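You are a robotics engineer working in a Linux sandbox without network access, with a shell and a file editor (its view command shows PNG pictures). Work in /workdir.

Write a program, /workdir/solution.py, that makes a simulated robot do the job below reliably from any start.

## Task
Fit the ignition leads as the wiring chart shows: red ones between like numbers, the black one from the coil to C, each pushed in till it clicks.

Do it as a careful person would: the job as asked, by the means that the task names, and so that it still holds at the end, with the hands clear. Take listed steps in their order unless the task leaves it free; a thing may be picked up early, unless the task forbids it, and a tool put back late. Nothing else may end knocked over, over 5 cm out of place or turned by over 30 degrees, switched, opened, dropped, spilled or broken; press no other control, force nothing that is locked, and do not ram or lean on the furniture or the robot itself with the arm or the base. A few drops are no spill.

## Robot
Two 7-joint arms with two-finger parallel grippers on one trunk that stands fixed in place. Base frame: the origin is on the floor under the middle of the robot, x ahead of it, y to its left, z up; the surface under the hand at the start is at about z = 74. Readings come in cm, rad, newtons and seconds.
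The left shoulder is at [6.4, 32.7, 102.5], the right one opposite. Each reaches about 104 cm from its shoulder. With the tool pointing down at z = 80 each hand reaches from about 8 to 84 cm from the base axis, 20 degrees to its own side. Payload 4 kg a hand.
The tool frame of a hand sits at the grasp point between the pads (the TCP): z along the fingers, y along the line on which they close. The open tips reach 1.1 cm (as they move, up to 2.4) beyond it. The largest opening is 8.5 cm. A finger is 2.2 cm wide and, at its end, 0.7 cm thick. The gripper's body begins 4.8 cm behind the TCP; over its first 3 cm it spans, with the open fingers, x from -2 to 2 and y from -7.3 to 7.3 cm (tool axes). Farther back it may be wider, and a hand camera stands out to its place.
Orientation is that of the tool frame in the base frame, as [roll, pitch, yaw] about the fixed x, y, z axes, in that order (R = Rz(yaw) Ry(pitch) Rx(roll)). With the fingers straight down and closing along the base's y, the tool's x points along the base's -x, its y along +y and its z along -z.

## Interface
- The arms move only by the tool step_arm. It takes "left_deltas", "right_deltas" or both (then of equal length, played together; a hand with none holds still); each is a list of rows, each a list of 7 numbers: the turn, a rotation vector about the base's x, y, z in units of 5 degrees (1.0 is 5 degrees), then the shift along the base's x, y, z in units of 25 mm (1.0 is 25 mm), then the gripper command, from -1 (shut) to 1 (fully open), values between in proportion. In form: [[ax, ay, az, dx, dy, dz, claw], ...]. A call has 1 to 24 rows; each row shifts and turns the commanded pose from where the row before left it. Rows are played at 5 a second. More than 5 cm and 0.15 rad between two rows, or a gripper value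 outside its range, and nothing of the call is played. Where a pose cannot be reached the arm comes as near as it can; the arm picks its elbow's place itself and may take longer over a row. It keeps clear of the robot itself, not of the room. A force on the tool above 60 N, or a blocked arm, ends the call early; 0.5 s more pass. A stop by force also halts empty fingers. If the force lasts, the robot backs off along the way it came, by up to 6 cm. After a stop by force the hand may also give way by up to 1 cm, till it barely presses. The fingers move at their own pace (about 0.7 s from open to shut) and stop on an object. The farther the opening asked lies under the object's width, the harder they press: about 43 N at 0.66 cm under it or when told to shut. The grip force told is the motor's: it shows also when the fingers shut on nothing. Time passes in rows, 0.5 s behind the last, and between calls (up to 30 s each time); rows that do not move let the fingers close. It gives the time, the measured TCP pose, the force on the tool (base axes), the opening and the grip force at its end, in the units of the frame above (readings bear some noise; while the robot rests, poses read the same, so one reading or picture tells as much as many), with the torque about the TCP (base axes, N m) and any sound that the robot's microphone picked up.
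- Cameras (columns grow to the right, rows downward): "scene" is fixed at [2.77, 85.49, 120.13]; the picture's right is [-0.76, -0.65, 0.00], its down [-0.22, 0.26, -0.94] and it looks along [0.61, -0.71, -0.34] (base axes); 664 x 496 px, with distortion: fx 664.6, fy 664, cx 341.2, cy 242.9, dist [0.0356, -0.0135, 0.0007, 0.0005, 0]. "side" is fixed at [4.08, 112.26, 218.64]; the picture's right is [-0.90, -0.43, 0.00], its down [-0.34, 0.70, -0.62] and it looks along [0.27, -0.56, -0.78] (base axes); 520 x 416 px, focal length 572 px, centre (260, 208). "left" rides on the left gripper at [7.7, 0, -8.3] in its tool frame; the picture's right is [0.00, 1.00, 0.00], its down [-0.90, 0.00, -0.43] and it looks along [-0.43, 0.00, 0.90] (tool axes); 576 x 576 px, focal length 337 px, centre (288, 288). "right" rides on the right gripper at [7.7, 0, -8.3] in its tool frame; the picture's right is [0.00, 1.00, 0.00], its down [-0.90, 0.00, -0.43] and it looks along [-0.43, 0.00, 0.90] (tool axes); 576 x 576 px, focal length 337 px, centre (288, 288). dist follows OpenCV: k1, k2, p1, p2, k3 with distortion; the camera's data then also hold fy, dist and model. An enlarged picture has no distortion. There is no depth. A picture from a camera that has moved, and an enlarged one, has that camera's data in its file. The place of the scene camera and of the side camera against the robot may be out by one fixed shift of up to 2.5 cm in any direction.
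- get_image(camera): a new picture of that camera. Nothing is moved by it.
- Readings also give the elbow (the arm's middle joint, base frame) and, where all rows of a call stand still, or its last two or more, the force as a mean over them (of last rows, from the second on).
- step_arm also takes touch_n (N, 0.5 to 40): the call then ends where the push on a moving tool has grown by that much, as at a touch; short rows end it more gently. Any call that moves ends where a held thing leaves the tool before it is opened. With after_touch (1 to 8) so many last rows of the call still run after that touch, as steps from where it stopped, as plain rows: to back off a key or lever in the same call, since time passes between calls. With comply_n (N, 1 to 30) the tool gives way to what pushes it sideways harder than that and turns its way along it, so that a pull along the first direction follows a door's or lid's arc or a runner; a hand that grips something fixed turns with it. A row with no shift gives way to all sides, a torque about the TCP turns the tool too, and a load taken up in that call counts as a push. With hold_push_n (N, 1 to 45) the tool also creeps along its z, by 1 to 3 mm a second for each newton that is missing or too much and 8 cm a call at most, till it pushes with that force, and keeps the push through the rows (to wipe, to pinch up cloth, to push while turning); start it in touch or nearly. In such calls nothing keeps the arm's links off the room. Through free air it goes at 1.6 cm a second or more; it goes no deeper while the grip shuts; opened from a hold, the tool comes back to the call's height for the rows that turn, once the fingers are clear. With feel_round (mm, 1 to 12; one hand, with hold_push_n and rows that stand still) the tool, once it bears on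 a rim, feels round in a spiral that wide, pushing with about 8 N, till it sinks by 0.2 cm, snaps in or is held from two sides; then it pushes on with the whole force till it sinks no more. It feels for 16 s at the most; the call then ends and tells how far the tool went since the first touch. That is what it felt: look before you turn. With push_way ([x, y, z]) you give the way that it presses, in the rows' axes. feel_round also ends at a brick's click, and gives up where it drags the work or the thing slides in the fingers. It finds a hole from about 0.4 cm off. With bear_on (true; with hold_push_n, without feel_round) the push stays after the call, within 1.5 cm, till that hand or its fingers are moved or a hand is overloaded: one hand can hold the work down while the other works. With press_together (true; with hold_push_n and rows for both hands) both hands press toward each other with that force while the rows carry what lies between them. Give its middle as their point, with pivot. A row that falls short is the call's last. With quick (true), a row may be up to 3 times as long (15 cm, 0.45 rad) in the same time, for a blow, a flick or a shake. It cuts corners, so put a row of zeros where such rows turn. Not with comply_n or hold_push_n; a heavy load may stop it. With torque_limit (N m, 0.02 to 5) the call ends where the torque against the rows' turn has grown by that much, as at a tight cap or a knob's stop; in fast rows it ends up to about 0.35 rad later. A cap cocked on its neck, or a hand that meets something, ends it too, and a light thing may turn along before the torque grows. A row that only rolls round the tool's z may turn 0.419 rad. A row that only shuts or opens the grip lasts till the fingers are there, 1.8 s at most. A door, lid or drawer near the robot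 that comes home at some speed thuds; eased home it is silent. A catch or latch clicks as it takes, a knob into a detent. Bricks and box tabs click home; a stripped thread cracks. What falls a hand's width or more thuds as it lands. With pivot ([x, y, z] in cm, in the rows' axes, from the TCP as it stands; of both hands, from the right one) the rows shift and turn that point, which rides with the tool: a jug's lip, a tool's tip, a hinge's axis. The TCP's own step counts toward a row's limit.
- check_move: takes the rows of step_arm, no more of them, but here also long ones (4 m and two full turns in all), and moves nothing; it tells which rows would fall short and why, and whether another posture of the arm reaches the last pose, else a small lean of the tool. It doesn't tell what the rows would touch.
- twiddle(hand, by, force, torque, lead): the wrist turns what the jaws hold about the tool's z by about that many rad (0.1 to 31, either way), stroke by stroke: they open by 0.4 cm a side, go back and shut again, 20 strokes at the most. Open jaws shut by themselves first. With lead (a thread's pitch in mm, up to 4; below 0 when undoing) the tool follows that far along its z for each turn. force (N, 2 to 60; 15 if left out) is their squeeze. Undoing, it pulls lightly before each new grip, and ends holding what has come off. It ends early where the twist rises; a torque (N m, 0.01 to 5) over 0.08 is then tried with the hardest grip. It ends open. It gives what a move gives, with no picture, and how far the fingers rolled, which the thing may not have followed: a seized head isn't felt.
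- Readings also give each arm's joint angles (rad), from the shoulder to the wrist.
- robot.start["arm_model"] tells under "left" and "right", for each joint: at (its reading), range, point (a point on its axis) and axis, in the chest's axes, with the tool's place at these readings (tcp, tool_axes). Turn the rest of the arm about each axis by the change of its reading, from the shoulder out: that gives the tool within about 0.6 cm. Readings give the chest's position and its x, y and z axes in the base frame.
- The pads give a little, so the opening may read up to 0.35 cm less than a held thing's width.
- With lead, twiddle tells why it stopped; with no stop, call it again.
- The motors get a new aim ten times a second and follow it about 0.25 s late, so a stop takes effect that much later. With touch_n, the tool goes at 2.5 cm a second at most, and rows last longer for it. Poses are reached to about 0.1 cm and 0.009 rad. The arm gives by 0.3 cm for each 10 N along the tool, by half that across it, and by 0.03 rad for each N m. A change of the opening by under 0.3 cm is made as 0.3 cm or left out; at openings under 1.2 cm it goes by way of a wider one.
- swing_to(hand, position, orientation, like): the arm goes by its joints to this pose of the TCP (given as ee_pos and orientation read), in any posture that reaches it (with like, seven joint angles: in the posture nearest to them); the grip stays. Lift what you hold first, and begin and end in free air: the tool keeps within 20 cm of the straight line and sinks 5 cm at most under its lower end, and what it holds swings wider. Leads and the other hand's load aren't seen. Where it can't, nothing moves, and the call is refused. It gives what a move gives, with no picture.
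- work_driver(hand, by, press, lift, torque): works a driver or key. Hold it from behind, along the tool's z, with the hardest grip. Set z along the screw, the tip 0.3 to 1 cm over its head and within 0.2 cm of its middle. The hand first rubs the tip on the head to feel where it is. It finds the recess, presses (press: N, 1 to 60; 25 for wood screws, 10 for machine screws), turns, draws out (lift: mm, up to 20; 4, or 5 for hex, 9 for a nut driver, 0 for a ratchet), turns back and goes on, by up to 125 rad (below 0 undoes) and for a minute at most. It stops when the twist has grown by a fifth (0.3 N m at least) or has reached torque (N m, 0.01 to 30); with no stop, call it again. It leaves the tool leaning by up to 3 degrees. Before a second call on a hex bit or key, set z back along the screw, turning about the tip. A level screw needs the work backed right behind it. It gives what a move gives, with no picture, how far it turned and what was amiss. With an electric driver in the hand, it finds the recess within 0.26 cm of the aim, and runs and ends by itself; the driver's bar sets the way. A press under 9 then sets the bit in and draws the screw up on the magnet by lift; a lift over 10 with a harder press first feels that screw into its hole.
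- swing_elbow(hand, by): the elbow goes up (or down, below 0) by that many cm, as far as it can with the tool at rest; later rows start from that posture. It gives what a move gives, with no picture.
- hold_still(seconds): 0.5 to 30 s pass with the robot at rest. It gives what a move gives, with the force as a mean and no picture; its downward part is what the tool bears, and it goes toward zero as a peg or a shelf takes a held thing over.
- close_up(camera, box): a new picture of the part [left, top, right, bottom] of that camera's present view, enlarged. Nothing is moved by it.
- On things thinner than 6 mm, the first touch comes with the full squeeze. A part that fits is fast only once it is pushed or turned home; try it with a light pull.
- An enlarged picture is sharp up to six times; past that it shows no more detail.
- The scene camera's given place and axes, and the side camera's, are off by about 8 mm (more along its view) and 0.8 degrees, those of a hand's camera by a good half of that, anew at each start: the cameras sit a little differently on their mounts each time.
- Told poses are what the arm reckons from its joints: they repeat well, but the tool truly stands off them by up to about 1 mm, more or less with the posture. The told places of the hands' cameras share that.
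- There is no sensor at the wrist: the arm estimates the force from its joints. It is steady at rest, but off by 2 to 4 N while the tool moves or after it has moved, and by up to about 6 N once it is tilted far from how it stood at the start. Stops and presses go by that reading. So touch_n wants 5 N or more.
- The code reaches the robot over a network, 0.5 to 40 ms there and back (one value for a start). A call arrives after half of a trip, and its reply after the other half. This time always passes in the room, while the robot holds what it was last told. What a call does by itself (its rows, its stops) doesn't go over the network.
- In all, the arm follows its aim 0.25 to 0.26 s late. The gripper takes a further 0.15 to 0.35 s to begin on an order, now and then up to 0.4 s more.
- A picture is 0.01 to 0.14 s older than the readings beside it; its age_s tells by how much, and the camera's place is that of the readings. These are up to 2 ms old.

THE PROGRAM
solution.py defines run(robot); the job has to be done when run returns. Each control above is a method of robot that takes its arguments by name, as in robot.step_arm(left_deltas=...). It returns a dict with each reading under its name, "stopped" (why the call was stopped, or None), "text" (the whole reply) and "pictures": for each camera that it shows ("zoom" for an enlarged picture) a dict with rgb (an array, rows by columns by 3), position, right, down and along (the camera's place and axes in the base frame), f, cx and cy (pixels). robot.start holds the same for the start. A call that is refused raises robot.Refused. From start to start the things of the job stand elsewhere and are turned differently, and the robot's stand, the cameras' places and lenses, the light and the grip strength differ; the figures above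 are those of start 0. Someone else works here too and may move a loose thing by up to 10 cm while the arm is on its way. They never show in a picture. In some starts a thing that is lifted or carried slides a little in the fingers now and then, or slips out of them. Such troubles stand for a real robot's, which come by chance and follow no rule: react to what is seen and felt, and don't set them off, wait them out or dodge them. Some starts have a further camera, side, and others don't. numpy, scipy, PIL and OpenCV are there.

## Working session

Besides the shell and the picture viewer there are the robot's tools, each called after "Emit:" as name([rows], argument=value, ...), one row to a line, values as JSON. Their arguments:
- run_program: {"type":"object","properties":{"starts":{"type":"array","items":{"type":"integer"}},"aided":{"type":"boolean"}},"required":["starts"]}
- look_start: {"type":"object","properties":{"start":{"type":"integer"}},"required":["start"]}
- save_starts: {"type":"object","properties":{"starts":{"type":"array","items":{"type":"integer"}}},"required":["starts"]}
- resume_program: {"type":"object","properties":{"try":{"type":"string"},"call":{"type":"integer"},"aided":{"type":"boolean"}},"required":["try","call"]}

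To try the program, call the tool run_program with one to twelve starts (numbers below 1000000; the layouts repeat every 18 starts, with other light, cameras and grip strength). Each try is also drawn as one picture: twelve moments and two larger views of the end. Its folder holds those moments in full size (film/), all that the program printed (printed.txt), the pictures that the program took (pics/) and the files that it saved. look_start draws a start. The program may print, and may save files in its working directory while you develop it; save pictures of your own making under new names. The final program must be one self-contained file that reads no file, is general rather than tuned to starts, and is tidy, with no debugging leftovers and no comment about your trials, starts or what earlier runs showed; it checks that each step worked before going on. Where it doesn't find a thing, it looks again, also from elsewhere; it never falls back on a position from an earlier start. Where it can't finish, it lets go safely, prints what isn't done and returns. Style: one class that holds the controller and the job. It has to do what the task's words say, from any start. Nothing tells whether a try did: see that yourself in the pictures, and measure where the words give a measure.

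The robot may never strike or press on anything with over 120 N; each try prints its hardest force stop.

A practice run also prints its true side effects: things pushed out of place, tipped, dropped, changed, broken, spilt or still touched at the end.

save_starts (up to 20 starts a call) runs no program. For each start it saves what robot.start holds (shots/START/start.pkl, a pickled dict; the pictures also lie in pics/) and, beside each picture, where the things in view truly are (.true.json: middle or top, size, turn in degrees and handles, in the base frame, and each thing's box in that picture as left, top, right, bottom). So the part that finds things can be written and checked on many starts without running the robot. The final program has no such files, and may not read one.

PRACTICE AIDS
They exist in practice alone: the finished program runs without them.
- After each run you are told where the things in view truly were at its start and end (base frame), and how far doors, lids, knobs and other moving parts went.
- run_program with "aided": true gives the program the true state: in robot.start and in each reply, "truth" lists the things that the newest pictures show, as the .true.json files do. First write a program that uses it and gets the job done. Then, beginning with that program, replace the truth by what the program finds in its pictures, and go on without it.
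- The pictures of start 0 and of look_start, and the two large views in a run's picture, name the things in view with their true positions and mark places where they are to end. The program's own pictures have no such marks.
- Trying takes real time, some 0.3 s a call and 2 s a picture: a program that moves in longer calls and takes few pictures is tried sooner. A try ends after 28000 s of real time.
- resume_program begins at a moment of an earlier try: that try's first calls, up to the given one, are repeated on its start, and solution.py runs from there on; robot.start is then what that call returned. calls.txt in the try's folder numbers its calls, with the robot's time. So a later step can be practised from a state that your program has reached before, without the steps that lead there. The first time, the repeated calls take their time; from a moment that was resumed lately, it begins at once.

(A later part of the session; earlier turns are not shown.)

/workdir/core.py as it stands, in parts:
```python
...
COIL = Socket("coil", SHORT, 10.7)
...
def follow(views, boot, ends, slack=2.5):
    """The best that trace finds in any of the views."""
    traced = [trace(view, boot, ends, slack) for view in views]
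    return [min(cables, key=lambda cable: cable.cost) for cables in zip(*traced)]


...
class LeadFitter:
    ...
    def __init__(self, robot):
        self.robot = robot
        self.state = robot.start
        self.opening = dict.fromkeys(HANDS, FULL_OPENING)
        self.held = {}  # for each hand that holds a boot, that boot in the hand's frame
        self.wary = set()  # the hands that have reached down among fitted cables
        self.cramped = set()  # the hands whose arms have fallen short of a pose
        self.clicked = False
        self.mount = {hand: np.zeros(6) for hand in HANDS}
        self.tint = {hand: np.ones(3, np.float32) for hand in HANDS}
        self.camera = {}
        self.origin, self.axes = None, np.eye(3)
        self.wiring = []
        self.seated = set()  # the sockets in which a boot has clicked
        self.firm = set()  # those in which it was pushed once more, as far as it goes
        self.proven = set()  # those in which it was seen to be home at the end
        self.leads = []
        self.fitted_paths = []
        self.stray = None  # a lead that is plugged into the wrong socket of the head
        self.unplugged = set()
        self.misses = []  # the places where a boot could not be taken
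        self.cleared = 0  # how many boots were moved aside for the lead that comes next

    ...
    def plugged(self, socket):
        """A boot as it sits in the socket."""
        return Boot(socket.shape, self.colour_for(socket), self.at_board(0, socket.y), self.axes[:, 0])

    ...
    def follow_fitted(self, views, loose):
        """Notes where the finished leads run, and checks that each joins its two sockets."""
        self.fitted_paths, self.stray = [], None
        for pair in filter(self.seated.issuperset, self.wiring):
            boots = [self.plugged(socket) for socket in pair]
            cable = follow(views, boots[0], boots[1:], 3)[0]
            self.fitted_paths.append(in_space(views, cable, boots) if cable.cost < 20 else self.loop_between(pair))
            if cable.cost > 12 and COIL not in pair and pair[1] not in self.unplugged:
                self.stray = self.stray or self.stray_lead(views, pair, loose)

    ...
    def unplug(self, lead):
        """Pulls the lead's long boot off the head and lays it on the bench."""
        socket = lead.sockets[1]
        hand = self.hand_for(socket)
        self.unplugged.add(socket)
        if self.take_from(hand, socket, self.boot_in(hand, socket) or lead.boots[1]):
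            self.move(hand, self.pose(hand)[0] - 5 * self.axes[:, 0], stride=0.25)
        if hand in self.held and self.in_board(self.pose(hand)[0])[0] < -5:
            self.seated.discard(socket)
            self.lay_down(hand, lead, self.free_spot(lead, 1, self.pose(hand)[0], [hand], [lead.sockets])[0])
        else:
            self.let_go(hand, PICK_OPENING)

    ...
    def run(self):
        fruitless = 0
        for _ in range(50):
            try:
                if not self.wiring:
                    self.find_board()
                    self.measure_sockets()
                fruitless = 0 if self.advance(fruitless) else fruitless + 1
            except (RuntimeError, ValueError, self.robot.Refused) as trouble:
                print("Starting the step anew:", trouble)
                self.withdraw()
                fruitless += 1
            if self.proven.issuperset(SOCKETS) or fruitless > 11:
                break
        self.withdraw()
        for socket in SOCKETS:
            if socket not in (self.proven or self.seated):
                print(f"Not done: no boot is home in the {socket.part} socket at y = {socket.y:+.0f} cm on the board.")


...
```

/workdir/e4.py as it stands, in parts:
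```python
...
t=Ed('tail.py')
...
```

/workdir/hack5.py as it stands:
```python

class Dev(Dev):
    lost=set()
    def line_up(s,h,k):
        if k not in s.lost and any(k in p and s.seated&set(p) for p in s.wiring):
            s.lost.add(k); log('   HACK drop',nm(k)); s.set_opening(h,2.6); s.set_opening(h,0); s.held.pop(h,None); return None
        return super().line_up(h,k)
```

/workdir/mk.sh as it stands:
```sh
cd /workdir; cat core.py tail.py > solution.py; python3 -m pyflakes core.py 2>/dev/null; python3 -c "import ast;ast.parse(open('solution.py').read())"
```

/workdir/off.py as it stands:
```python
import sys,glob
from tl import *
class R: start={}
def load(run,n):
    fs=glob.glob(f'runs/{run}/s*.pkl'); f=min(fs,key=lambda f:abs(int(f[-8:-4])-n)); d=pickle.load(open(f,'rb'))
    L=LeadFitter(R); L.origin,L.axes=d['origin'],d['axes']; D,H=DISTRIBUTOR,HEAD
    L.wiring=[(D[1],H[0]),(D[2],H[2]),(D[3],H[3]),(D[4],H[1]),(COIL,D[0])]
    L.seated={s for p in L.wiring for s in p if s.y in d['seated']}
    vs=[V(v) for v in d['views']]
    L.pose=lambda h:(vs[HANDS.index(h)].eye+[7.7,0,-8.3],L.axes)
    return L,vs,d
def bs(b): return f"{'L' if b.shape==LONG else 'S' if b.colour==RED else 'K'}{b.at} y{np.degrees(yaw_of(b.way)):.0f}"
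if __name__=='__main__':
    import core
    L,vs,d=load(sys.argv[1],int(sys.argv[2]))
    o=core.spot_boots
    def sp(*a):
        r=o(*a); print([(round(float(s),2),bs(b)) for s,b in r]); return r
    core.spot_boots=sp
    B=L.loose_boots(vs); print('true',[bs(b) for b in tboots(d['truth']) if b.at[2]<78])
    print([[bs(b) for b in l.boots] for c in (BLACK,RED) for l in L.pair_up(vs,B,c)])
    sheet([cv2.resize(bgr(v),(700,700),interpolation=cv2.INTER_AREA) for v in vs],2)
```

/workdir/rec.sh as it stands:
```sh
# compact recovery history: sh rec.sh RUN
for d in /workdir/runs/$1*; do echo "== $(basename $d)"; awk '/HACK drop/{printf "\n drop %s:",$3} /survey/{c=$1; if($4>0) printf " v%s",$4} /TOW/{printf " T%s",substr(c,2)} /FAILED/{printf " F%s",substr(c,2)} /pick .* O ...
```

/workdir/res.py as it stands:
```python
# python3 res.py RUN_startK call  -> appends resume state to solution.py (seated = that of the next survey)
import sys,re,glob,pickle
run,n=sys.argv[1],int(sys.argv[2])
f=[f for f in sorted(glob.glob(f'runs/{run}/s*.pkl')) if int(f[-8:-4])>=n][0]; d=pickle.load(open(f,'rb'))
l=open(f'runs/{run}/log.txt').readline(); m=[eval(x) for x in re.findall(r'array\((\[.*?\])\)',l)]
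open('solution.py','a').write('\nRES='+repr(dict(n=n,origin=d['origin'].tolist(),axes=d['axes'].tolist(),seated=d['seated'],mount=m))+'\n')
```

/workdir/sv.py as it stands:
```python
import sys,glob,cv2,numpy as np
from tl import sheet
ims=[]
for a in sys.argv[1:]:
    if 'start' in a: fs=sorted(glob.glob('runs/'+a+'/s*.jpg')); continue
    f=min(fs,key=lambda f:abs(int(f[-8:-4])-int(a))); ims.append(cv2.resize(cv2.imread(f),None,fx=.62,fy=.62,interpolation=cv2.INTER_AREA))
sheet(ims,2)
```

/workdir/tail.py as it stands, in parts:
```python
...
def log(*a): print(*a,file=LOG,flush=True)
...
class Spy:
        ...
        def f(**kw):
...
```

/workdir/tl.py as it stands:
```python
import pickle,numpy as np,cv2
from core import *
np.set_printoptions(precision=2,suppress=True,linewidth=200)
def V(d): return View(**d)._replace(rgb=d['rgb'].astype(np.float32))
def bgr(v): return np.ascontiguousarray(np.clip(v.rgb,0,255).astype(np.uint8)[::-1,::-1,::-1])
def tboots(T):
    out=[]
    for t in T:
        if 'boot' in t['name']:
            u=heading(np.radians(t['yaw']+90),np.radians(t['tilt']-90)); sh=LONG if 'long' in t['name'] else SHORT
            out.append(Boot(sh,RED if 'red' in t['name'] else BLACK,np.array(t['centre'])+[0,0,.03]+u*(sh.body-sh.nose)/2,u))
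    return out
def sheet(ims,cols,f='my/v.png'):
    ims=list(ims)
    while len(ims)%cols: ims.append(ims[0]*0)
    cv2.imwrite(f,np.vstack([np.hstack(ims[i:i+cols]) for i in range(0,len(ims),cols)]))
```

View /workdir/my/v.png

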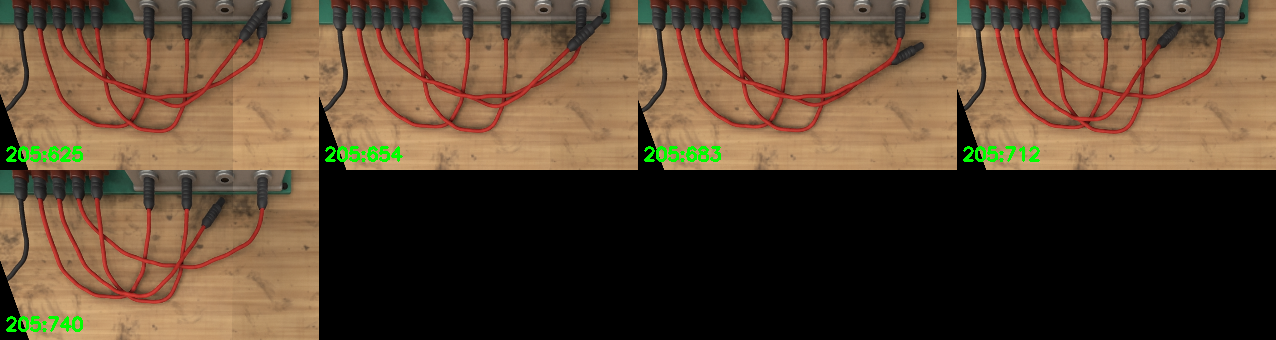

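```bash
cd /workdir && sh mk.sh; python3 res.py 032_start205 614
```

```text
(no output)
```

Emit:
resume_program(try="032_start205", call=614, aided=true)

```text
start 205: the program ran to its end; ended at 965 s after 239 calls; force stops 0; side effects: none; picture: runs/034_start205/film.png
truly, at the start (base frame, cm): coil lead middle [47.8, 26.2, 74.4]; short black lead boot middle [56.0, 33.2, 74.8], turned -81.0 degrees; short black lead boot middle [57.8, 22.1, 74.8], turned -81.0 degrees; plug lead middle [40.1, 8.8, 74.4]; short red lead boot middle [51.1, 15.5, 74.8], turned -83.0 degrees; long red lead boot middle [52.0, 4.4, 74.8], turned -83.0 degrees; plug lead middle [48.5, 6.0, 74.6]; short red lead boot middle [60.6, 10.4, 74.8], turned -94.0 degrees; long red lead boot middle [59.4, -0.6, 74.8], turned -94.0 degrees; plug lead middle [40.3, -14.6, 74.6]; short red lead boot middle [50.0, -6.5, 74.8], turned -75.0 degrees; long red lead boot middle [52.8, -16.8, 74.8], turned -73.0 degrees; plug lead middle [47.3, -18.2, 74.4]; short red lead boot middle [58.8, -12.5, 74.8], turned -88.0 degrees; long red lead boot middle [58.8, -23.7, 74.8], turned -88.0 degrees
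truly, at the end (base frame, cm): coil lead middle [54.4, 27.2, 78.1]; short black lead boot middle [63.6, 32.5, 79.0], turned -90.0 degrees; short black lead boot middle [63.6, 21.9, 79.0], turned -92.0 degrees; plug lead middle [52.6, 10.3, 76.7]; short red lead boot middle [63.6, 18.8, 79.0], turned -89.0 degrees; long red lead boot middle [63.2, 1.5, 79.0], turned -91.0 degrees; plug lead middle [52.2, 2.8, 77.0]; short red lead boot middle [63.6, 9.8, 79.0], turned -89.0 degrees; long red lead boot middle [63.1, -4.5, 79.0], turned -90.0 degrees; plug lead middle [54.6, -1.3, 77.9]; short red lead boot middle [63.6, 12.8, 79.0], turned -88.0 degrees; long red lead boot middle [63.2, -16.4, 79.0], turned -92.0 degrees; plug lead middle [54.1, 1.9, 78.1]; short red lead boot middle [63.5, 15.8, 79.0], turned -87.0 degrees; long red lead boot middle [63.2, -10.5, 79.0], turned -90.0 degrees; wiring chart middle [92.5, -0.6, 87.3], turned -92.0 degrees
```

```bash
cd /workdir && cat > fl.sh <<'E'
# full compact log: sh fl.sh RUN_startK [from] [lines]
sed 's/  */ /g; s/; the c[a-z ]*//; s/stopped in row [0-9]* //; s/the force on the tool changed by as much as was asked/touch/; s/ 74.8[56]//g' /workdir/runs/$1/log.txt | grep -vE 'survey 0|FREE| seat [a-z]' | awk -v f=${2:-0} 'match($0,/\[[0-9]+ t/){n=substr($0,RSTART+1,RLENGTH-3)+0} n>=f' | head -${3:-40} | cut -c1-150
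E
sh fl.sh 034_start205
```

```text
[625 t689] plan d6 h32 S[64.53 15.84 79. ] y-0 p0 L[ 64.9 -20.3] y-45 p0 crowd [2. 2.] under 0.0
 [625 t689] TOW L[ 64.9 -20.3] y-45 p0 0
[654 t723] plan d6 h32 S[64.53 15.84 79. ] y-0 p0 L[ 62.12 -20.86] y-53 p0 crowd [2. 2.] under 0.0
 [654 t723] TOW L[ 62.12 -20.86] y-53 p0 0
[681 t755] plan d6 h32 S[64.53 15.84 79. ] y-0 p0 L[ 62.32 -19.66] y-53 p0 crowd [2. 2.] under 0.0
 ! 693 776.7 ['(right hand): touch; the '] [('right', [57.8, -16.15, 81.48], [-1.8, 1.8, 1.0], 2.69)]
 [695 t780] SLIDE 6 True crowd 3.0
 [703 t796] pick right FAILED L[ 59.8 -18.93 79.6 ] y-55 p-4 [0.26, 0.51, 0.26, 0.22, 0.28, 0.25, 0.24, 0.68] w 8.51 0.0 z 96.25 true L[ 64.5 -16.45 7
[712 t798] plan d6 h32 S[64.53 15.84 79. ] y-0 p0 L[ 60.1 -20.5] y-68 p0 crowd [2. 2.01] under 0.0
 [712 t798] TOW L[ 60.1 -20.5] y-68 p0 0
 ! 726 817.6 ['(right hand): touch; the '] [('right', [55.59, -14.19, 79.74], [3.0, 0.8, 1.6], 0.51)]
[741 t832] plan d6 h32 S[64.53 15.84 79. ] y-0 p0 L[ 63.12 -19.79] y-60 p0 crowd [2. 2.] under 0.0
 ! 753 853.0 ['(right hand): touch; the '] [('right', [60.34, -18.81, 81.74], [0.2, -3.3, 3.0], 2.75)]
 [755 t857] SLIDE 6 True crowd 3.0
 ! 763 869.8 ['(right hand): touch; the '] [('right', [61.32, -18.13, 84.97], [-5.0, -2.1, 7.9], 8.48)]
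 [766 t878] pick right FAILED L[ 60.08 -18.29 79.94] y-63 p1 [0.31, 0.42, 0.59, 0.57, 0.27, 0.33, 0.3, 0.63] w 2.08 0.1 z 96.05 true L[ 64.5 -16.52 78
[775 t881] plan d6 h32 S[64.53 15.84 79. ] y-0 p0 L[ 60.32 -18.86] y-53 p0 crowd [2. 3.] under 0.0
 [787 t898] SLIDE 4 True crowd 1.8
 [791 t902] DRAW 5.5 True
 [791 t902] pick right OK L[ 57.72 -17.71 79.91] y-57 p9 [0.3, 0.27, 0.26, 0.57, 0.27, 0.27, 0.28, 0.69] w 1.63 44.6 z 81.64 true L[ 64.5 -16.45 79. ]
 [795 t909] grip ok L[ 1.82 -0. -1.74] y-0 p5 -> L[ 2.38 -0. -1.87] y0 p3 [0.65, 0.96] true L[ 2.29 -0.09 -1.85] y0 p3
 [797 t910] grip ok L[ 2.38 -0. -1.87] y0 p3 -> L[ 2.42 -0.02 -1.84] y0 p3 [0.99] true L[ 2.3 -0.06 -1.79] y0 p2
 [814 t923] push ok hole [ 0.02 -32.25 0.03] maxF 25 end [2.08 0.01 0.01] [ 0.5 0.7 -1. ] 0.0:0 0.3:1 0.5:1 0.6:4 0.7:8 0.8:11 1.3:6 1.4:8 1.5:11 1.5:
[853 t965] END seated 10 proven 10
```

```bash
cd /workdir && sed -i 's/for _ in range(50):/for _ in range(80):/' core.py && sh mk.sh && cat hack5.py >> solution.py
```

```text
(no output)
```

Emit:
run_program(starts=[202,205,207,201,203,204], aided=true)

```text
start 202: the program ran to its end; ended at 903 s after 858 calls; force stops 0; side effects: none; picture: runs/035_start202/film.png
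truly, at the start (base frame, cm): coil lead middle [33.8, 37.7, 74.4]; short black lead boot middle [42.6, 43.8, 74.8], turned -86.0 degrees; short black lead boot middle [43.3, 32.7, 74.8], turned -86.0 degrees; plug lead middle [26.4, 7.0, 74.5]; short red lead boot middle [34.7, 16.6, 74.8], turned -63.0 degrees; long red lead boot middle [38.0, 8.7, 74.9], turned -51.0 degrees; plug lead middle [37.2, 7.5, 74.4]; short red lead boot middle [49.9, 9.4, 74.8], turned -107.0 degrees; long red lead boot middle [46.4, -1.3, 74.8], turned -105.0 degrees; plug lead middle [37.4, -13.2, 74.4]; short red lead boot middle [49.0, -7.6, 74.8], turned -89.0 degrees; long red lead boot middle [48.8, -18.8, 74.8], turned -89.0 degrees; plug lead middle [41.0, -28.1, 74.4]; short red lead boot middle [53.9, -27.2, 74.8], turned -110.0 degrees; long red lead boot middle [49.6, -37.5, 74.8], turned -110.0 degrees
truly, at the end (base frame, cm): coil lead middle [44.4, 27.2, 78.2]; short black lead boot middle [53.6, 32.5, 79.0], turned -90.0 degrees; short black lead boot middle [53.6, 21.8, 79.0], turned -91.0 degrees; plug lead middle [42.4, 10.3, 77.1]; short red lead boot middle [53.6, 18.8, 79.0], turned -89.0 degrees; long red lead boot middle [53.2, 1.5, 79.0], turned -91.0 degrees; plug lead middle [42.2, 2.8, 76.6]; short red lead boot middle [53.6, 9.8, 79.0], turned -90.0 degrees; long red lead boot middle [53.1, -4.4, 79.0], turned -91.0 degrees; plug lead middle [43.7, 3.4, 77.8]; short red lead boot middle [53.6, 15.8, 79.0], turned -88.0 degrees; long red lead boot middle [53.2, -10.4, 79.0], turned -91.0 degrees; plug lead middle [44.5, -1.8, 78.3]; short red lead boot middle [53.6, 12.8, 79.0], turned -88.0 degrees; long red lead boot middle [53.2, -16.5, 79.0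], turned -91.0 degrees; wiring chart middle [84.3, 5.8, 87.3], turned -85.0 degrees

start 205: the program ran to its end; ended at 1050 s after 959 calls; force stops 0; side effects: none; picture: runs/035_start205/film.png
truly, at the start (base frame, cm): coil lead middle [47.8, 26.2, 74.4]; short black lead boot middle [56.0, 33.2, 74.8], turned -81.0 degrees; short black lead boot middle [57.8, 22.1, 74.8], turned -81.0 degrees; plug lead middle [40.1, 8.8, 74.4]; short red lead boot middle [51.1, 15.5, 74.8], turned -83.0 degrees; long red lead boot middle [52.0, 4.4, 74.8], turned -83.0 degrees; plug lead middle [48.5, 6.0, 74.6]; short red lead boot middle [60.6, 10.4, 74.8], turned -94.0 degrees; long red lead boot middle [59.4, -0.6, 74.8], turned -94.0 degrees; plug lead middle [40.3, -14.6, 74.6]; short red lead boot middle [50.0, -6.5, 74.8], turned -75.0 degrees; long red lead boot middle [52.8, -16.8, 74.8], turned -73.0 degrees; plug lead middle [47.3, -18.2, 74.4]; short red lead boot middle [58.8, -12.5, 74.8], turned -88.0 degrees; long red lead boot middle [58.8, -23.7, 74.8], turned -88.0 degrees
truly, at the end (base frame, cm): coil lead middle [54.4, 27.2, 78.1]; short black lead boot middle [63.6, 32.5, 79.0], turned -90.0 degrees; short black lead boot middle [63.6, 21.9, 79.0], turned -91.0 degrees; plug lead middle [52.6, 10.3, 76.6]; short red lead boot middle [63.6, 18.8, 79.0], turned -90.0 degrees; long red lead boot middle [63.2, 1.6, 79.0], turned -91.0 degrees; plug lead middle [52.3, 3.1, 76.8]; short red lead boot middle [63.6, 9.8, 79.0], turned -91.0 degrees; long red lead boot middle [63.2, -4.4, 79.0], turned -91.0 degrees; plug lead middle [54.5, -1.3, 78.0]; short red lead boot middle [63.6, 12.8, 79.0], turned -88.0 degrees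; long red lead boot middle [63.2, -16.4, 79.0], turned -92.0 degrees; plug lead middle [54.1, 1.7, 78.1]; short red lead boot middle [63.5, 15.8, 79.0], turned -87.0 degrees; long red lead boot middle [63.2, -10.5, 79.0], turned -90.0 degrees; wiring chart middle [92.5, -0.6, 87.3], turned -92.0 degrees

start 207: the program ran to its end; ended at 837 s after 795 calls; force stops 0; side effects: none; picture: runs/035_start207/film.png
truly, at the start (base frame, cm): coil lead middle [38.5, 24.9, 74.4]; short black lead boot middle [46.3, 32.3, 74.8], turned -78.0 degrees; short black lead boot middle [48.7, 21.4, 74.8], turned -77.0 degrees; plug lead middle [37.2, 11.0, 74.4]; short red lead boot middle [49.9, 12.8, 74.8], turned -107.0 degrees; long red lead boot middle [46.3, 2.2, 74.8], turned -107.0 degrees; plug lead middle [32.8, -11.0, 74.4]; short red lead boot middle [44.1, -4.7, 74.8], turned -85.0 degrees; long red lead boot middle [44.5, -15.9, 74.8], turned -85.0 degrees; plug lead middle [37.2, -26.7, 74.4]; short red lead boot middle [48.9, -22.5, 74.8], turned -97.0 degrees; long red lead boot middle [48.5, -33.6, 74.8], turned -97.0 degrees; plug lead middle [33.3, -31.7, 74.6]; short red lead boot middle [45.7, -29.7, 74.8], turned -104.0 degrees; long red lead boot middle [43.4, -38.5, 74.8], turned -97.0 degrees
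truly, at the end (base frame, cm): coil lead middle [44.4, 12.1, 78.1]; short black lead boot middle [53.6, 17.5, 79.0], turned -91.0 degrees; short black lead boot middle [53.6, 6.8, 79.0], turned -90.0 degrees; plug lead middle [43.8, -11.3, 78.2]; short red lead boot middle [53.6, 0.8, 79.0], turned -89.0 degrees; long red lead boot middle [53.2, -25.5, 79.0], turned -91.0 degrees; plug lead middle [42.3, -12.0, 77.0]; short red lead boot middle [53.6, -5.2, 79.0], turned -89.0 degrees; long red lead boot middle [53.2, -19.5, 79.0], turned -91.0 degrees; plug lead middle [44.5, -16.9, 77.9]; short red lead boot middle [53.6, -2.3, 79.0], turned -87.0 degrees; long red lead boot middle [53.2, -31.4, 79.0], turned -92.0 degrees; plug lead middle [43.1, -7.4, 77.8]; short red lead boot middle [53.6, 3.8, 79.0], turned -89.0 degrees; long red lead boot middle [53.2, -13.5, 79.0], turned -90.0 degrees; wiring chart middle [84.7, -3.3, 87.3], turned -87.0 degrees

start 201: the program ran to its end; ended at 1517 s after 1336 calls; force stops 0; side effects: none; picture: runs/035_start201/film.png
truly, at the start (base frame, cm): coil lead middle [52.3, 34.7, 74.4]; short black lead boot middle [63.1, 35.2, 74.8], turned -118.0 degrees; short black lead boot middle [57.8, 25.3, 74.8], turned -118.0 degrees; plug lead middle [40.4, 13.2, 74.6]; short red lead boot middle [53.0, 16.7, 74.8], turned -99.0 degrees; long red lead boot middle [50.2, 4.7, 74.9], turned -102.0 degrees; plug lead middle [46.9, 5.4, 74.4]; short red lead boot middle [59.7, 7.3, 74.8], turned -106.0 degrees; long red lead boot middle [56.1, -3.4, 74.8], turned -106.0 degrees; plug lead middle [45.5, -19.3, 74.4]; short red lead boot middle [58.1, -16.6, 74.8], turned -103.0 degrees; long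 red lead boot middle [55.2, -27.4, 74.8], turned -103.0 degrees; plug lead middle [50.3, -41.8, 74.4]; short red lead boot middle [60.5, -33.9, 74.8], turned -77.0 degrees; long red lead boot middle [62.6, -45.0, 74.8], turned -77.0 degrees
truly, at the end (base frame, cm): coil lead middle [54.4, 17.1, 78.2]; short black lead boot middle [63.6, 22.5, 79.0], turned -90.0 degrees; short black lead boot middle [63.6, 11.8, 79.0], turned -90.0 degrees; plug lead middle [53.2, -2.4, 77.5]; short red lead boot middle [63.6, 8.8, 79.0], turned -90.0 degrees; long red lead boot middle [63.2, -8.5, 79.0], turned -90.0 degrees; plug lead middle [53.6, -7.0, 78.0]; short red lead boot middle [63.5, 5.8, 79.0], turned -88.0 degrees; long red lead boot middle [63.2, -20.4, 79.0], turned -91.0 degrees; plug lead middle [52.2, -7.4, 77.4]; short red lead boot middle [63.6, -0.2, 78.9], turned -92.0 degrees; long red lead boot middle [63.2, -14.5, 79.0], turned -90.0 degrees; plug lead middle [54.5, -11.7, 78.8]; short red lead boot middle [63.6, 2.8, 79.0], turned -87.0 degrees; long red lead boot middle [63.2, -26.4, 79.0], turned -92.0 degrees; wiring chart middle [94.0, -2.7, 87.3], turned -86.0 degrees

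start 203: the program ran to its end; ended at 951 s after 894 calls; force stops 0; side effects: none; picture: runs/035_start203/film.png
truly, at the start (base frame, cm): coil lead middle [27.1, 25.6, 74.4]; short black lead boot middle [34.7, 33.3, 74.8], turned -76.0 degrees; short black lead boot middle [37.5, 22.5, 74.8], turned -75.0 degrees; plug lead middle [32.0, 4.3, 74.4]; short red lead boot middle [38.9, 15.1, 74.8], turned -56.0 degrees; long red lead boot middle [43.6, 7.2, 74.8], turned -47.0 degrees; plug lead middle [36.3, 5.4, 74.6]; short red lead boot middle [47.7, 10.8, 74.8], turned -89.0 degrees; long red lead boot middle [47.9, 0.4, 74.9], turned -86.0 degrees; plug lead middle [35.2, -11.7, 74.4]; short red lead boot middle [46.7, -5.9, 74.8], turned -88.0 degrees; long red lead boot middle [46.7, -17.1, 74.8], turned -88.0 degrees; plug lead middle [40.8, -37.3, 74.4]; short red lead boot middle [50.0, -28.2, 74.8], turned -70.0 degrees; long red lead boot middle [53.4, -38.9, 74.8], turned -70.0 degrees
truly, at the end (base frame, cm): coil lead middle [44.4, 27.1, 78.1]; short black lead boot middle [53.6, 32.5, 79.0], turned -90.0 degrees; short black lead boot middle [53.6, 21.8, 79.0], turned -91.0 degrees; plug lead middle [42.6, 10.2, 76.8]; short red lead boot middle [53.6, 18.8, 79.0], turned -89.0 degrees; long red lead boot middle [53.2, 1.5, 79.0], turned -89.0 degrees; plug lead middle [43.7, 2.8, 77.6]; short red lead boot middle [53.6, 15.7, 79.0], turned -88.0 degrees; long red lead boot middle [53.2, -10.4, 79.0], turned -91.0 degrees; plug lead middle [42.2, 2.9, 77.2]; short red lead boot middle [53.6, 9.8, 79.0], turned -90.0 degrees; long red lead boot middle [53.1, -4.5, 79.0], turned -90.0 degrees; plug lead middle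 [44.5, -1.8, 78.4]; short red lead boot middle [53.6, 12.7, 79.0], turned -88.0 degrees; long red lead boot middle [53.2, -16.5, 79.0], turned -91.0 degrees; wiring chart middle [84.2, 2.3, 87.3], turned -96.0 degrees

start 204: the program ran to its end; ended at 1055 s after 976 calls; force stops 0; side effects: none; picture: runs/035_start204/film.png
truly, at the start (base frame, cm): coil lead middle [46.1, 27.7, 74.4]; short black lead boot middle [56.9, 26.7, 74.8], turned -126.0 degrees; short black lead boot middle [50.3, 17.7, 74.8], turned -126.0 degrees; plug lead middle [40.2, 7.7, 74.4]; short red lead boot middle [52.6, 11.0, 74.8], turned -100.0 degrees; long red lead boot middle [50.3, 0.0, 74.8], turned -100.0 degrees; plug lead middle [48.1, -9.3, 74.4]; short red lead boot middle [60.0, -4.4, 74.8], turned -93.0 degrees; long red lead boot middle [59.1, -15.6, 74.8], turned -92.0 degrees; plug lead middle [41.7, -12.8, 74.6]; short red lead boot middle [54.3, -12.0, 74.8], turned -109.0 degrees; long red lead boot middle [50.9, -21.1, 74.8], turned -106.0 degrees; plug lead middle [42.1, -27.0, 74.4]; short red lead boot middle [54.6, -29.9, 74.8], turned -127.0 degrees; long red lead boot middle [47.5, -38.5, 74.8], turned -127.0 degrees
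truly, at the end (base frame, cm): coil lead middle [54.3, 22.3, 78.1]; short black lead boot middle [63.5, 27.5, 79.0], turned -91.0 degrees; short black lead boot middle [63.6, 16.8, 79.0], turned -91.0 degrees; plug lead middle [52.3, -2.3, 76.7]; short red lead boot middle [63.6, 4.8, 79.0], turned -89.0 degrees; long red lead boot middle [63.2, -9.4, 79.0], turned -91.0 degrees; plug lead middle [53.9, -2.4, 77.2]; short red lead boot middle [63.5, 10.8, 79.0], turned -88.0 degrees; long red lead boot middle [63.2, -15.5, 79.0], turned -90.0 degrees; plug lead middle [54.8, -7.1, 77.1]; short red lead boot middle [63.6, 7.7, 79.0], turned -87.0 degrees; long red lead boot middle [63.2, -21.4, 79.0], turned -92.0 degrees; plug lead middle [52.4, 5.2, 77.4]; short red lead boot middle [63.6, 13.8, 79.0], turned -90.0 degrees; long red lead boot middle [63.2, -3.5, 79.0], turned -90.0 degrees; wiring chart middle [94.4, -2.5, 87.3], turned -89.0 degrees
```

```bash
cd /workdir; sh rec.sh 035 | cut -c1-260
```

```text
== 035_start201
 p LAY p p +
 drop h20: p + p + p
 drop c11: p + p F261 LAY p LAY p p +
 drop h26: p + T429 F459 T483 p F513 LAY T553 p F582 LAY T637 p slip p p +
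 drop h32: T756 F784 T815 T843 T873 T901 p + p LAY p p +
 drop h38: T1065 F1092 F1114 UNPLUG LAY T1162 p slip p + p +
 [1336 t1517] END seated 10 proven 10
== 035_start202
 p + p
 drop c11: p + p p +
 drop h20: p MISS BAD + p p +
 drop h32: p LAY p slip p MISS + p slip p p +
 drop h26: T533 p + p LAY p p +
 drop h38: v1 v2 T704 F735 T758 p + BAD BAD
 [858 t903] END seated 10 proven 10
== 035_start203
 p + p
 drop c11: p + p LAY p p +
 drop h32: p LAY p + p p +
 drop h20: p + p p +
 drop h26: p + p LAY p p +
 drop h38: T603 p LAY T674 T705 F735 F759 T787 p +
 [894 t951] END seated 10 proven 10
== 035_start204
 p + p
 drop d0: p + p p +
 drop h38: p + p p +
 drop h32: v1 v2 p p +
 drop h26: v1 v2 p + v1 v2 T467 T497 T526 T554 F582 T604 F634 F657 T679 T709 T739 p + p LAY p p +
 drop h20: p +
 [976 t1055] END seated 10 proven 10
== 035_start205
 p + p
 drop c11: p + p p +
 drop h26: p + p slip p p +
 drop h20: p + p LAY p p +
 drop h38: T450 F480 T502 F530 T552 T582 p + p p +
 drop h32: T714 T743 T772 T801 F830 T852 p +
 [959 t1050] END seated 10 proven 10
== 035_start207
 p LAY p LAY p p +
 drop h20: p + p p +
 drop h38: F250 T282 p + p p +
 drop h26: p + p p +
 drop h32: T534 F562 T585 p + p + p
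 drop c11: p +
 [795 t837] END seated 10 proven 10
```

```bash
cd /workdir && cp core.py core_035.py; sh fl.sh 035_start201 1100 24; echo; grep -E 'BAD|MISSED' runs/035_start202/log.txt | sed 's/  */ /g' | cut -c1-260
```

```text
 [1105 t1259] pick right FAILED L[ 61.35 -17.68 75.06] y-24 p-17 [0.43, 0.94, 0.94, 0.94, 0.86, 0.55, 0.54] w 8.47 0.1 z 96.08 true L[ 61.4 -17.44 75.
[1114 t1261] plan d9 h38 S[64.51 2.77 79. ] y-0 p0 L[ 60.06 -17.92] y-38 p0 crowd [2.12 2.96] under 0.0
 ! 1121 1273.4 ['(right hand): touch; the '] [('right', [57.91, -18.1, 78.7], [-5.2, -3.0, -0.7], 2.75)]
 [1128 t1287] pick right FAILED L[ 60.63 -18.41 74.83] y-31 p-16 [0.54, 0.98, 0.98, 0.98, 0.99, 0.98, 0.98] w 8.47 0.0 z 96.06 true L[ 60.55 -18.17 75
 [1137 t1289] ! UNPLUG h20
 ! 1144 1306.6 ['heard: pop'] [('right', [57.68, -8.34, 80.88], [6.0, 2.1, -0.4], 1.55)]
 [1144 t1307] LAY right [57.68 -8.34 80.88] L[59.49 -5.23] y-0 p0
[1162 t1328] plan d9 h38 S[64.51 2.77 79. ] y-0 p0 L[ 60.26 -17.32] y-38 p0 crowd [2.12 3. ] under 0.0
 [1162 t1328] TOW L[ 60.26 -17.32] y-38 p0 6
[1192 t1367] plan d9 h38 S[64.51 2.77 79. ] y-0 p0 L[ 58.3 -10.3] y-22 p0 crowd [2.12 0. ] under 0.2
 [1203 t1382] pick right OK L[ 58.05 -10.38 75.02] y-22 p-10 [0.58, 0.83, 0.84, 0.84, 0.53, 0.82, 0.87, 0.85] w 1.65 35.2 z 77.22 true L[ 58.11 -10.32
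 ! 1204 1383.0 ['(right hand): the held thing left the tool'] [('right', [56.34, -9.72, 84.94], [0.3, 2.9, -2.9], 0.0)]
[1217 t1393] plan d9 h38 S[64.51 2.77 79. ] y-0 p0 L[ 58.9 -11.1] y-22 p0 crowd [2.12 0. ] under 0.5
 [1228 t1407] pick right OK L[ 58.78 -11.03 74.87] y-23 p-8 [0.94, 1.0] w 1.65 35.7 z 76.96 true L[ 58.7 -11.06 74.9 ] y-21 p-9
 [1232 t1415] grip ok L[ 1.83 0. -2.04] y-0 p-7 -> L[ 1.88 -0.02 -2.07] y-0 p-7 [0.99] true L[ 1.86 -0.02 -2.03] y0 p-7
 [1252 t1430] push ok hole [ 0.01 -38.26 0.01] maxF 37 end [ 2.18 0.01 -0.27] [ 0.9 1.3 -3.8] 0.1:1 0.3:2 0.6:2 0.7:4 0.8:7 0.8:9 1.4:6 1.4:10 1.5:14 
[1266 t1444] plan d3 h20 S[64.52 8.77 79. ] y-0 p0 L[60.02 -4.04] y-8 p0 crowd [2. 0.11] under 0.0
 [1277 t1459] pick right OK L[59.9 -4.15 74.83] y-7 p0 [0.95, 0.81] w 1.65 35.6 z 76.66 true L[59.89 -4.16 74.8 ] y-7 p0
 [1281 t1465] grip ok L[ 1.91 0. -1.84] y0 p0 -> L[ 1.93 -0.02 -1.8 ] y-0 p-0 [0.99] true L[ 1.92 0. -1.77] y-1 p-0
 [1297 t1477] push ok hole [ 0.05 -20.27 0.08] maxF 20 end [ 2. 0.01 -0.11] [ 1.4 1.3 -0.9] -0.0:1 0.2:1 0.5:1 0.6:2 0.7:6 1.0:4 1.3:6 1.3:8 1.4:11 1.
[1336 t1517] END seated 10 proven 10

 [221 t225] push MISSED hole [ -0. -20.3 -0.01] maxF 24 end [ 1.54 0.04 -0.04] [-0.9 3. -3.1] -0.0:-2 0.2:-1 0.5:-2 0.6:2 0.7:4 0.9:7 1.1:6 1.3:7 1.4:9 1.4:14 1.5:18 1.5:20 1.5:24 1.5:1
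 [226 t230] seat BAD h20 [-0.49 0.07 -0. ] [0.31, 0.91, 0.26, 0.25, 0.91, 0.93, 0.25, 0.92, 0.26, 0.23, 0.32, 0.22, 0.22, 0.24, 0.13] true [-0.55 0. 0.05]
 [412 t415] push MISSED hole [ -0.01 -32.23 -0.01] maxF 46 end [ 1.89 -0.02 -0.26] [-3.5 -0.8 -0.6] -0.1:1 0.2:-0 0.4:1 0.6:4 0.7:7 0.8:9 1.0:10 1.3:9 1.4:11 1.4:15 1.4:19 1.4:22 1.5:26 1.5:29 1.5:32 1.6:34 1.7:38 1.9:38 1.9:40 1.9:42 1.9:43 1.9:45 1.9:45 1.9:
 [835 t881] seat BAD c11 [-0.16 -0.01 -0. ] [0.3, 1.0, 0.5, 0.26, 1.0, 0.36, 0.34, 0.96, 0.35, 0.15, 0.16, 0.21] true [-0.28 0. -0. ]
 [853 t896] seat BAD h26 [-0.15 0.04 -0. ] [0.41, 0.98, 0.95, 0.35, 1.0, 0.98, 0.3, 0.36, 1.0, 0.21, 0.27, 0.18, 0.32, 0.26, 0.29] true [-0.11 -0.02 0.02]
```

```bash
cd /workdir && head -1 runs/035_start202/log.txt | cut -c1-200; grep -E 'seat' runs/035_start202/log.txt | tail -12 | sed 's/  */ /g; s/\[0\.[0-9]*,.*\] true/true/' | cut -c1-120; python3 sv.py 035_start201 1114 1137
```

```text
board [54.99 21.72 79.  ] [54.67 21.8  79.  ] -0.34 ['d3h20', 'd6h32', 'd9h38', 'd12h26', 'c11d0'] [array([-0.02,  0.  ,  0.48,  0.35, -0.1 , -0.25]), array([-0.09,  0.02, -0.57,  0.01,  0.33,  0.21])
[833 t876] survey 0 boots 0 leads 0 seated 10 J [-0.8 0.4 -1.7 1.5 -2.7 -1.6 -0.8] [-0.2 0.4 -1.2 1.4 -2.8 -1.6 -1. ]
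 [835 t881] seat BAD c11 [-0.16 -0.01 -0. ] true [-0.28 0. -0. ]
 [837 t883] seat d0 [-0.03 0.06 -0. ] true [-0.22 -0.01 -0. ]
 [839 t884] seat d3 [-0.03 0.02 -0. ] true [-0.2 0.02 0.01]
 [841 t885] seat d6 [-0.05 -0.05 -0. ] true [-0.18 0.03 0.01]
 [844 t887] seat d9 [ 0.01 -0.03 -0. ] true [-0.17 0.03 -0. ]
 [847 t889] seat d12 [ 0.01 0.02 -0. ] true [-0.15 0. 0.01]
 [851 t895] seat h20 [-0.04 -0.01 -0. ] true [-0.05 -0.12 0.02]
 [853 t896] seat BAD h26 [-0.15 0.04 -0. ] true [-0.11 -0.02 0.02]
 [855 t898] seat h32 [ 0.01 -0.02 -0. ] true [ 0.02 -0.02 -0. ]
 [857 t900] seat h38 [ 0.08 0.02 -0. ] true [ 0.06 -0.12 -0. ]
[858 t903] END seated 10 proven 10
```

View /workdir/my/v.png

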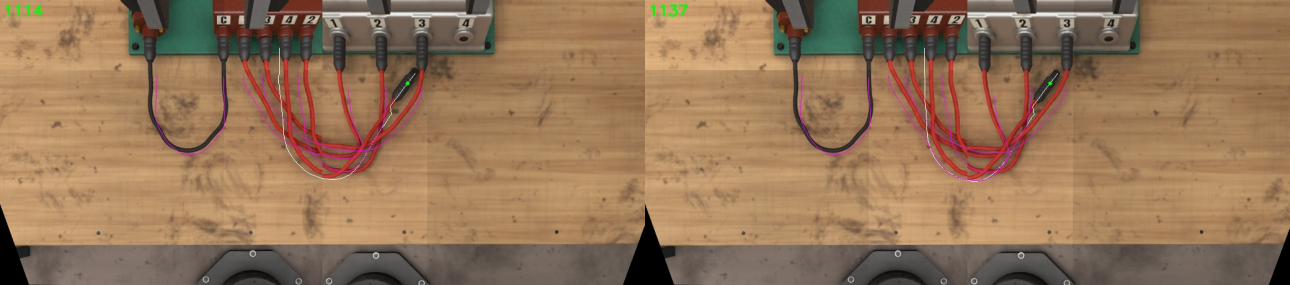

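```bash
cd /workdir && cat > /tmp/t2.py <<'E'
import sys,glob,os; sys.path.insert(0,'/workdir'); os.chdir('/workdir')
from off import *
from multiprocessing import Pool
def one(a):
    run,n=a; L,vs,d=load(run,n); out=[]
    for pair in filter(L.seated.issuperset,L.wiring):
        if COIL in pair: continue
        b=[L.plugged(s) for s in pair]; out.append('%d:%.0f'%(-pair[1].y,follow(vs,b[0],b[1:],3)[0].cost))
    return run,n,out
runs=sys.argv[1:]
jobs=[(r,int(f[-8:-4])) for r in runs for f in sorted(glob.glob(f'runs/{r}/s*.pkl'))]
with Pool(4) as p:
    last=None
    for r,n,o in p.imap(one,jobs):
        if r!=last: print('\n'+r); last=r
        if o: print(n,','.join(o),end=' | ')
E
grep -l UNPLUG runs/*/log.txt; nproc; python3 /tmp/t2.py $(grep -l UNPLUG runs/*/log.txt | cut -d/ -f2) | cut -c1-1200; grep -H UNPLUG runs/*/log.txt
```

```text
runs/015_start18/log.txt
runs/015_start8/log.txt
runs/035_start201/log.txt
2

015_start18
115 32:99 | 183 32:4 | 203 32:4 | 234 32:4 | 264 32:4 | 341 20:3,32:6 | 405 20:3,32:6,26:4 | 477 20:3,32:6,38:3,26:4 | 553 20:3,32:7,38:3,26:3 | 587 20:3,32:7,38:3,26:3 | 621 20:3,32:7,38:3,26:4 | 655 20:3,32:6,38:3,26:4 | 689 20:3,32:7,38:3,26:3 | 723 20:3,32:7,38:3,26:3 | 757 20:3,32:6,38:3,26:4 | 791 20:3,32:7,38:3,26:3 | 825 20:3,32:7,38:3,26:4 | 859 20:3,32:7,38:3,26:4 | 893 20:3,32:7,38:3,26:4 | 927 20:3,32:7,38:3,26:3 | 961 20:3,32:7,38:3,26:4 | 995 20:3,32:7,38:3,26:4 | 1029 20:3,32:7,38:3,26:3 | 1063 20:3,32:7,38:3,26:3 | 1097 20:3,32:6,38:3,26:3 | 1131 20:3,32:7,38:3,26:3 | 1165 20:3,32:7,38:3,26:4 | 1199 20:3,32:7,38:3,26:3 | 1233 20:3,32:7,38:3,26:4 | 1267 20:3,32:6,38:3,26:3 | 1301 20:3,32:7,38:3,26:4 | 1335 20:3,32:7,38:3,26:4 | 1369 20:3,32:7,38:3,26:4 | 1403 20:3,32:7,38:3,26:4 | 1437 20:3,32:7,38:3,26:3 | 1471 20:3,32:7,38:3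,26:4 | 1505 20:3,32:7,38:3,26:3 | 1539 20:3,32:7,38:3,26:3 | 1573 20:3,32:6,38:3,26:4 | 1607 20:3,32:7,38:3,26:4 | 1641 20:3,32:7,38:3,26:3 | 1675 20:3,32:7,38:3,26:3 | 
015_start8
89 26:30 | 153 26:3 | 225 38:3,26:3 | 287 38:3,26:3 | 309 38:3,26:3 | 352 32:2,38:3,26:4 | 427 20:3,32:3,38:3,26:4 | 457 20:3,32:3,38:4,26:4 | 488 20:3,32:3,38:4,26:4 | 548 20:3,32:2,38:3,26:4 | 
035_start201
159 20:3 | 198 20:3 | 222 20:2 | 261 20:3 | 299 20:3 | 325 20:3 | 383 20:3 | 429 20:3,26:3 | 459 20:3,26:3 | 483 20:3,26:3 | 513 20:3,26:3 | 553 20:3,26:3 | 582 20:3,26:3 | 637 20:3,26:3 | 666 20:3,26:3 | 692 20:3,26:3 | 756 20:5,26:3 | 784 20:5,26:3 | 815 20:5,26:3 | 843 20:5,26:3 | 873 20:5,26:3 | 901 20:5,26:3 | 931 20:4,26:3 | 982 20:4,32:3,26:3 | 1008 20:4,32:3,26:3 | 1065 20:4,32:4,26:3 | 1092 20:12,32:4,26:3 | 1114 20:13,32:4,26:2 | 1137 20:16,32:5,26:2 | 1162 32:5,26:3 | 1192 32:4,26:2 | 1217 32:4,26:3 | 1266 32:4,38:3,26:3 | 1311 20:4,32:4,38:3,26:3 | 
runs/015_start18/log.txt:   [115 t130] ! UNPLUG h32
runs/015_start8/log.txt:   [89 t108] ! UNPLUG h26
runs/035_start201/log.txt:   [1137 t1289] ! UNPLUG h20
```

```bash
cd /workdir && python3 - <<'E'
s=open('core.py').read()
def rep(a,b):
    global s
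    assert s.count(a)==1,(s.count(a),a)
    s=s.replace(a,b)
rep("        self.unplugged = set()\n","        self.settled = set()  # the head's sockets whose leads were clearly traced, or pulled once\n")
rep("""            if cable.cost > 12 and COIL not in pair and pair[1] not in self.unplugged:
""","""            if cable.cost < 7:
                self.settled.add(pair[1])
            elif cable.cost > 12 and COIL not in pair and pair[1] not in self.settled:
""")
rep("self.unplugged.add(socket)","self.settled.add(socket)")
s=s.replace("# the head's sockets whose leads were clearly traced, or pulled once","# the sockets whose leads were clearly traced, or pulled off once")
open('core.py','w').write(s)
E
awk 'length>120' core.py; python3 -m pyflakes core.py; python3 - <<'E'
import ast,re
s=open('/workdir/core.py').read(); t=ast.parse(s)
names=[n.name for n in ast.walk(t) if isinstance(n,(ast.FunctionDef,))]+[x.id for n in t.body if isinstance(n,ast.Assign) for tg in n.targets for x in ast.walk(tg) if isinstance(x,ast.Name)]
names+=[a.asname or a.name for n in t.body if isinstance(n,(ast.Import,ast.ImportFrom)) for a in n.names]
print([n for n in names if len(re.findall(r'\b'+n+r'\b',s))<2])
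print([a for a in set(re.findall(r'self\.(\w+)',s)) if len(re.findall(r'\b'+a+r'\b',s))<2])
print(re.findall(r'.*(?:truth|open\(|pickle|print).*',s))
E
cp core.py solution.py; cp core.py core_036.py
```

```text
['__init__']
[]
['                print("Starting the step anew:", trouble)', '                print(f"Not done: no boot is home in the {socket.part} socket at y = {socket.y:+.0f} cm on the board.")']
python3.13: No module named pyflakes
```

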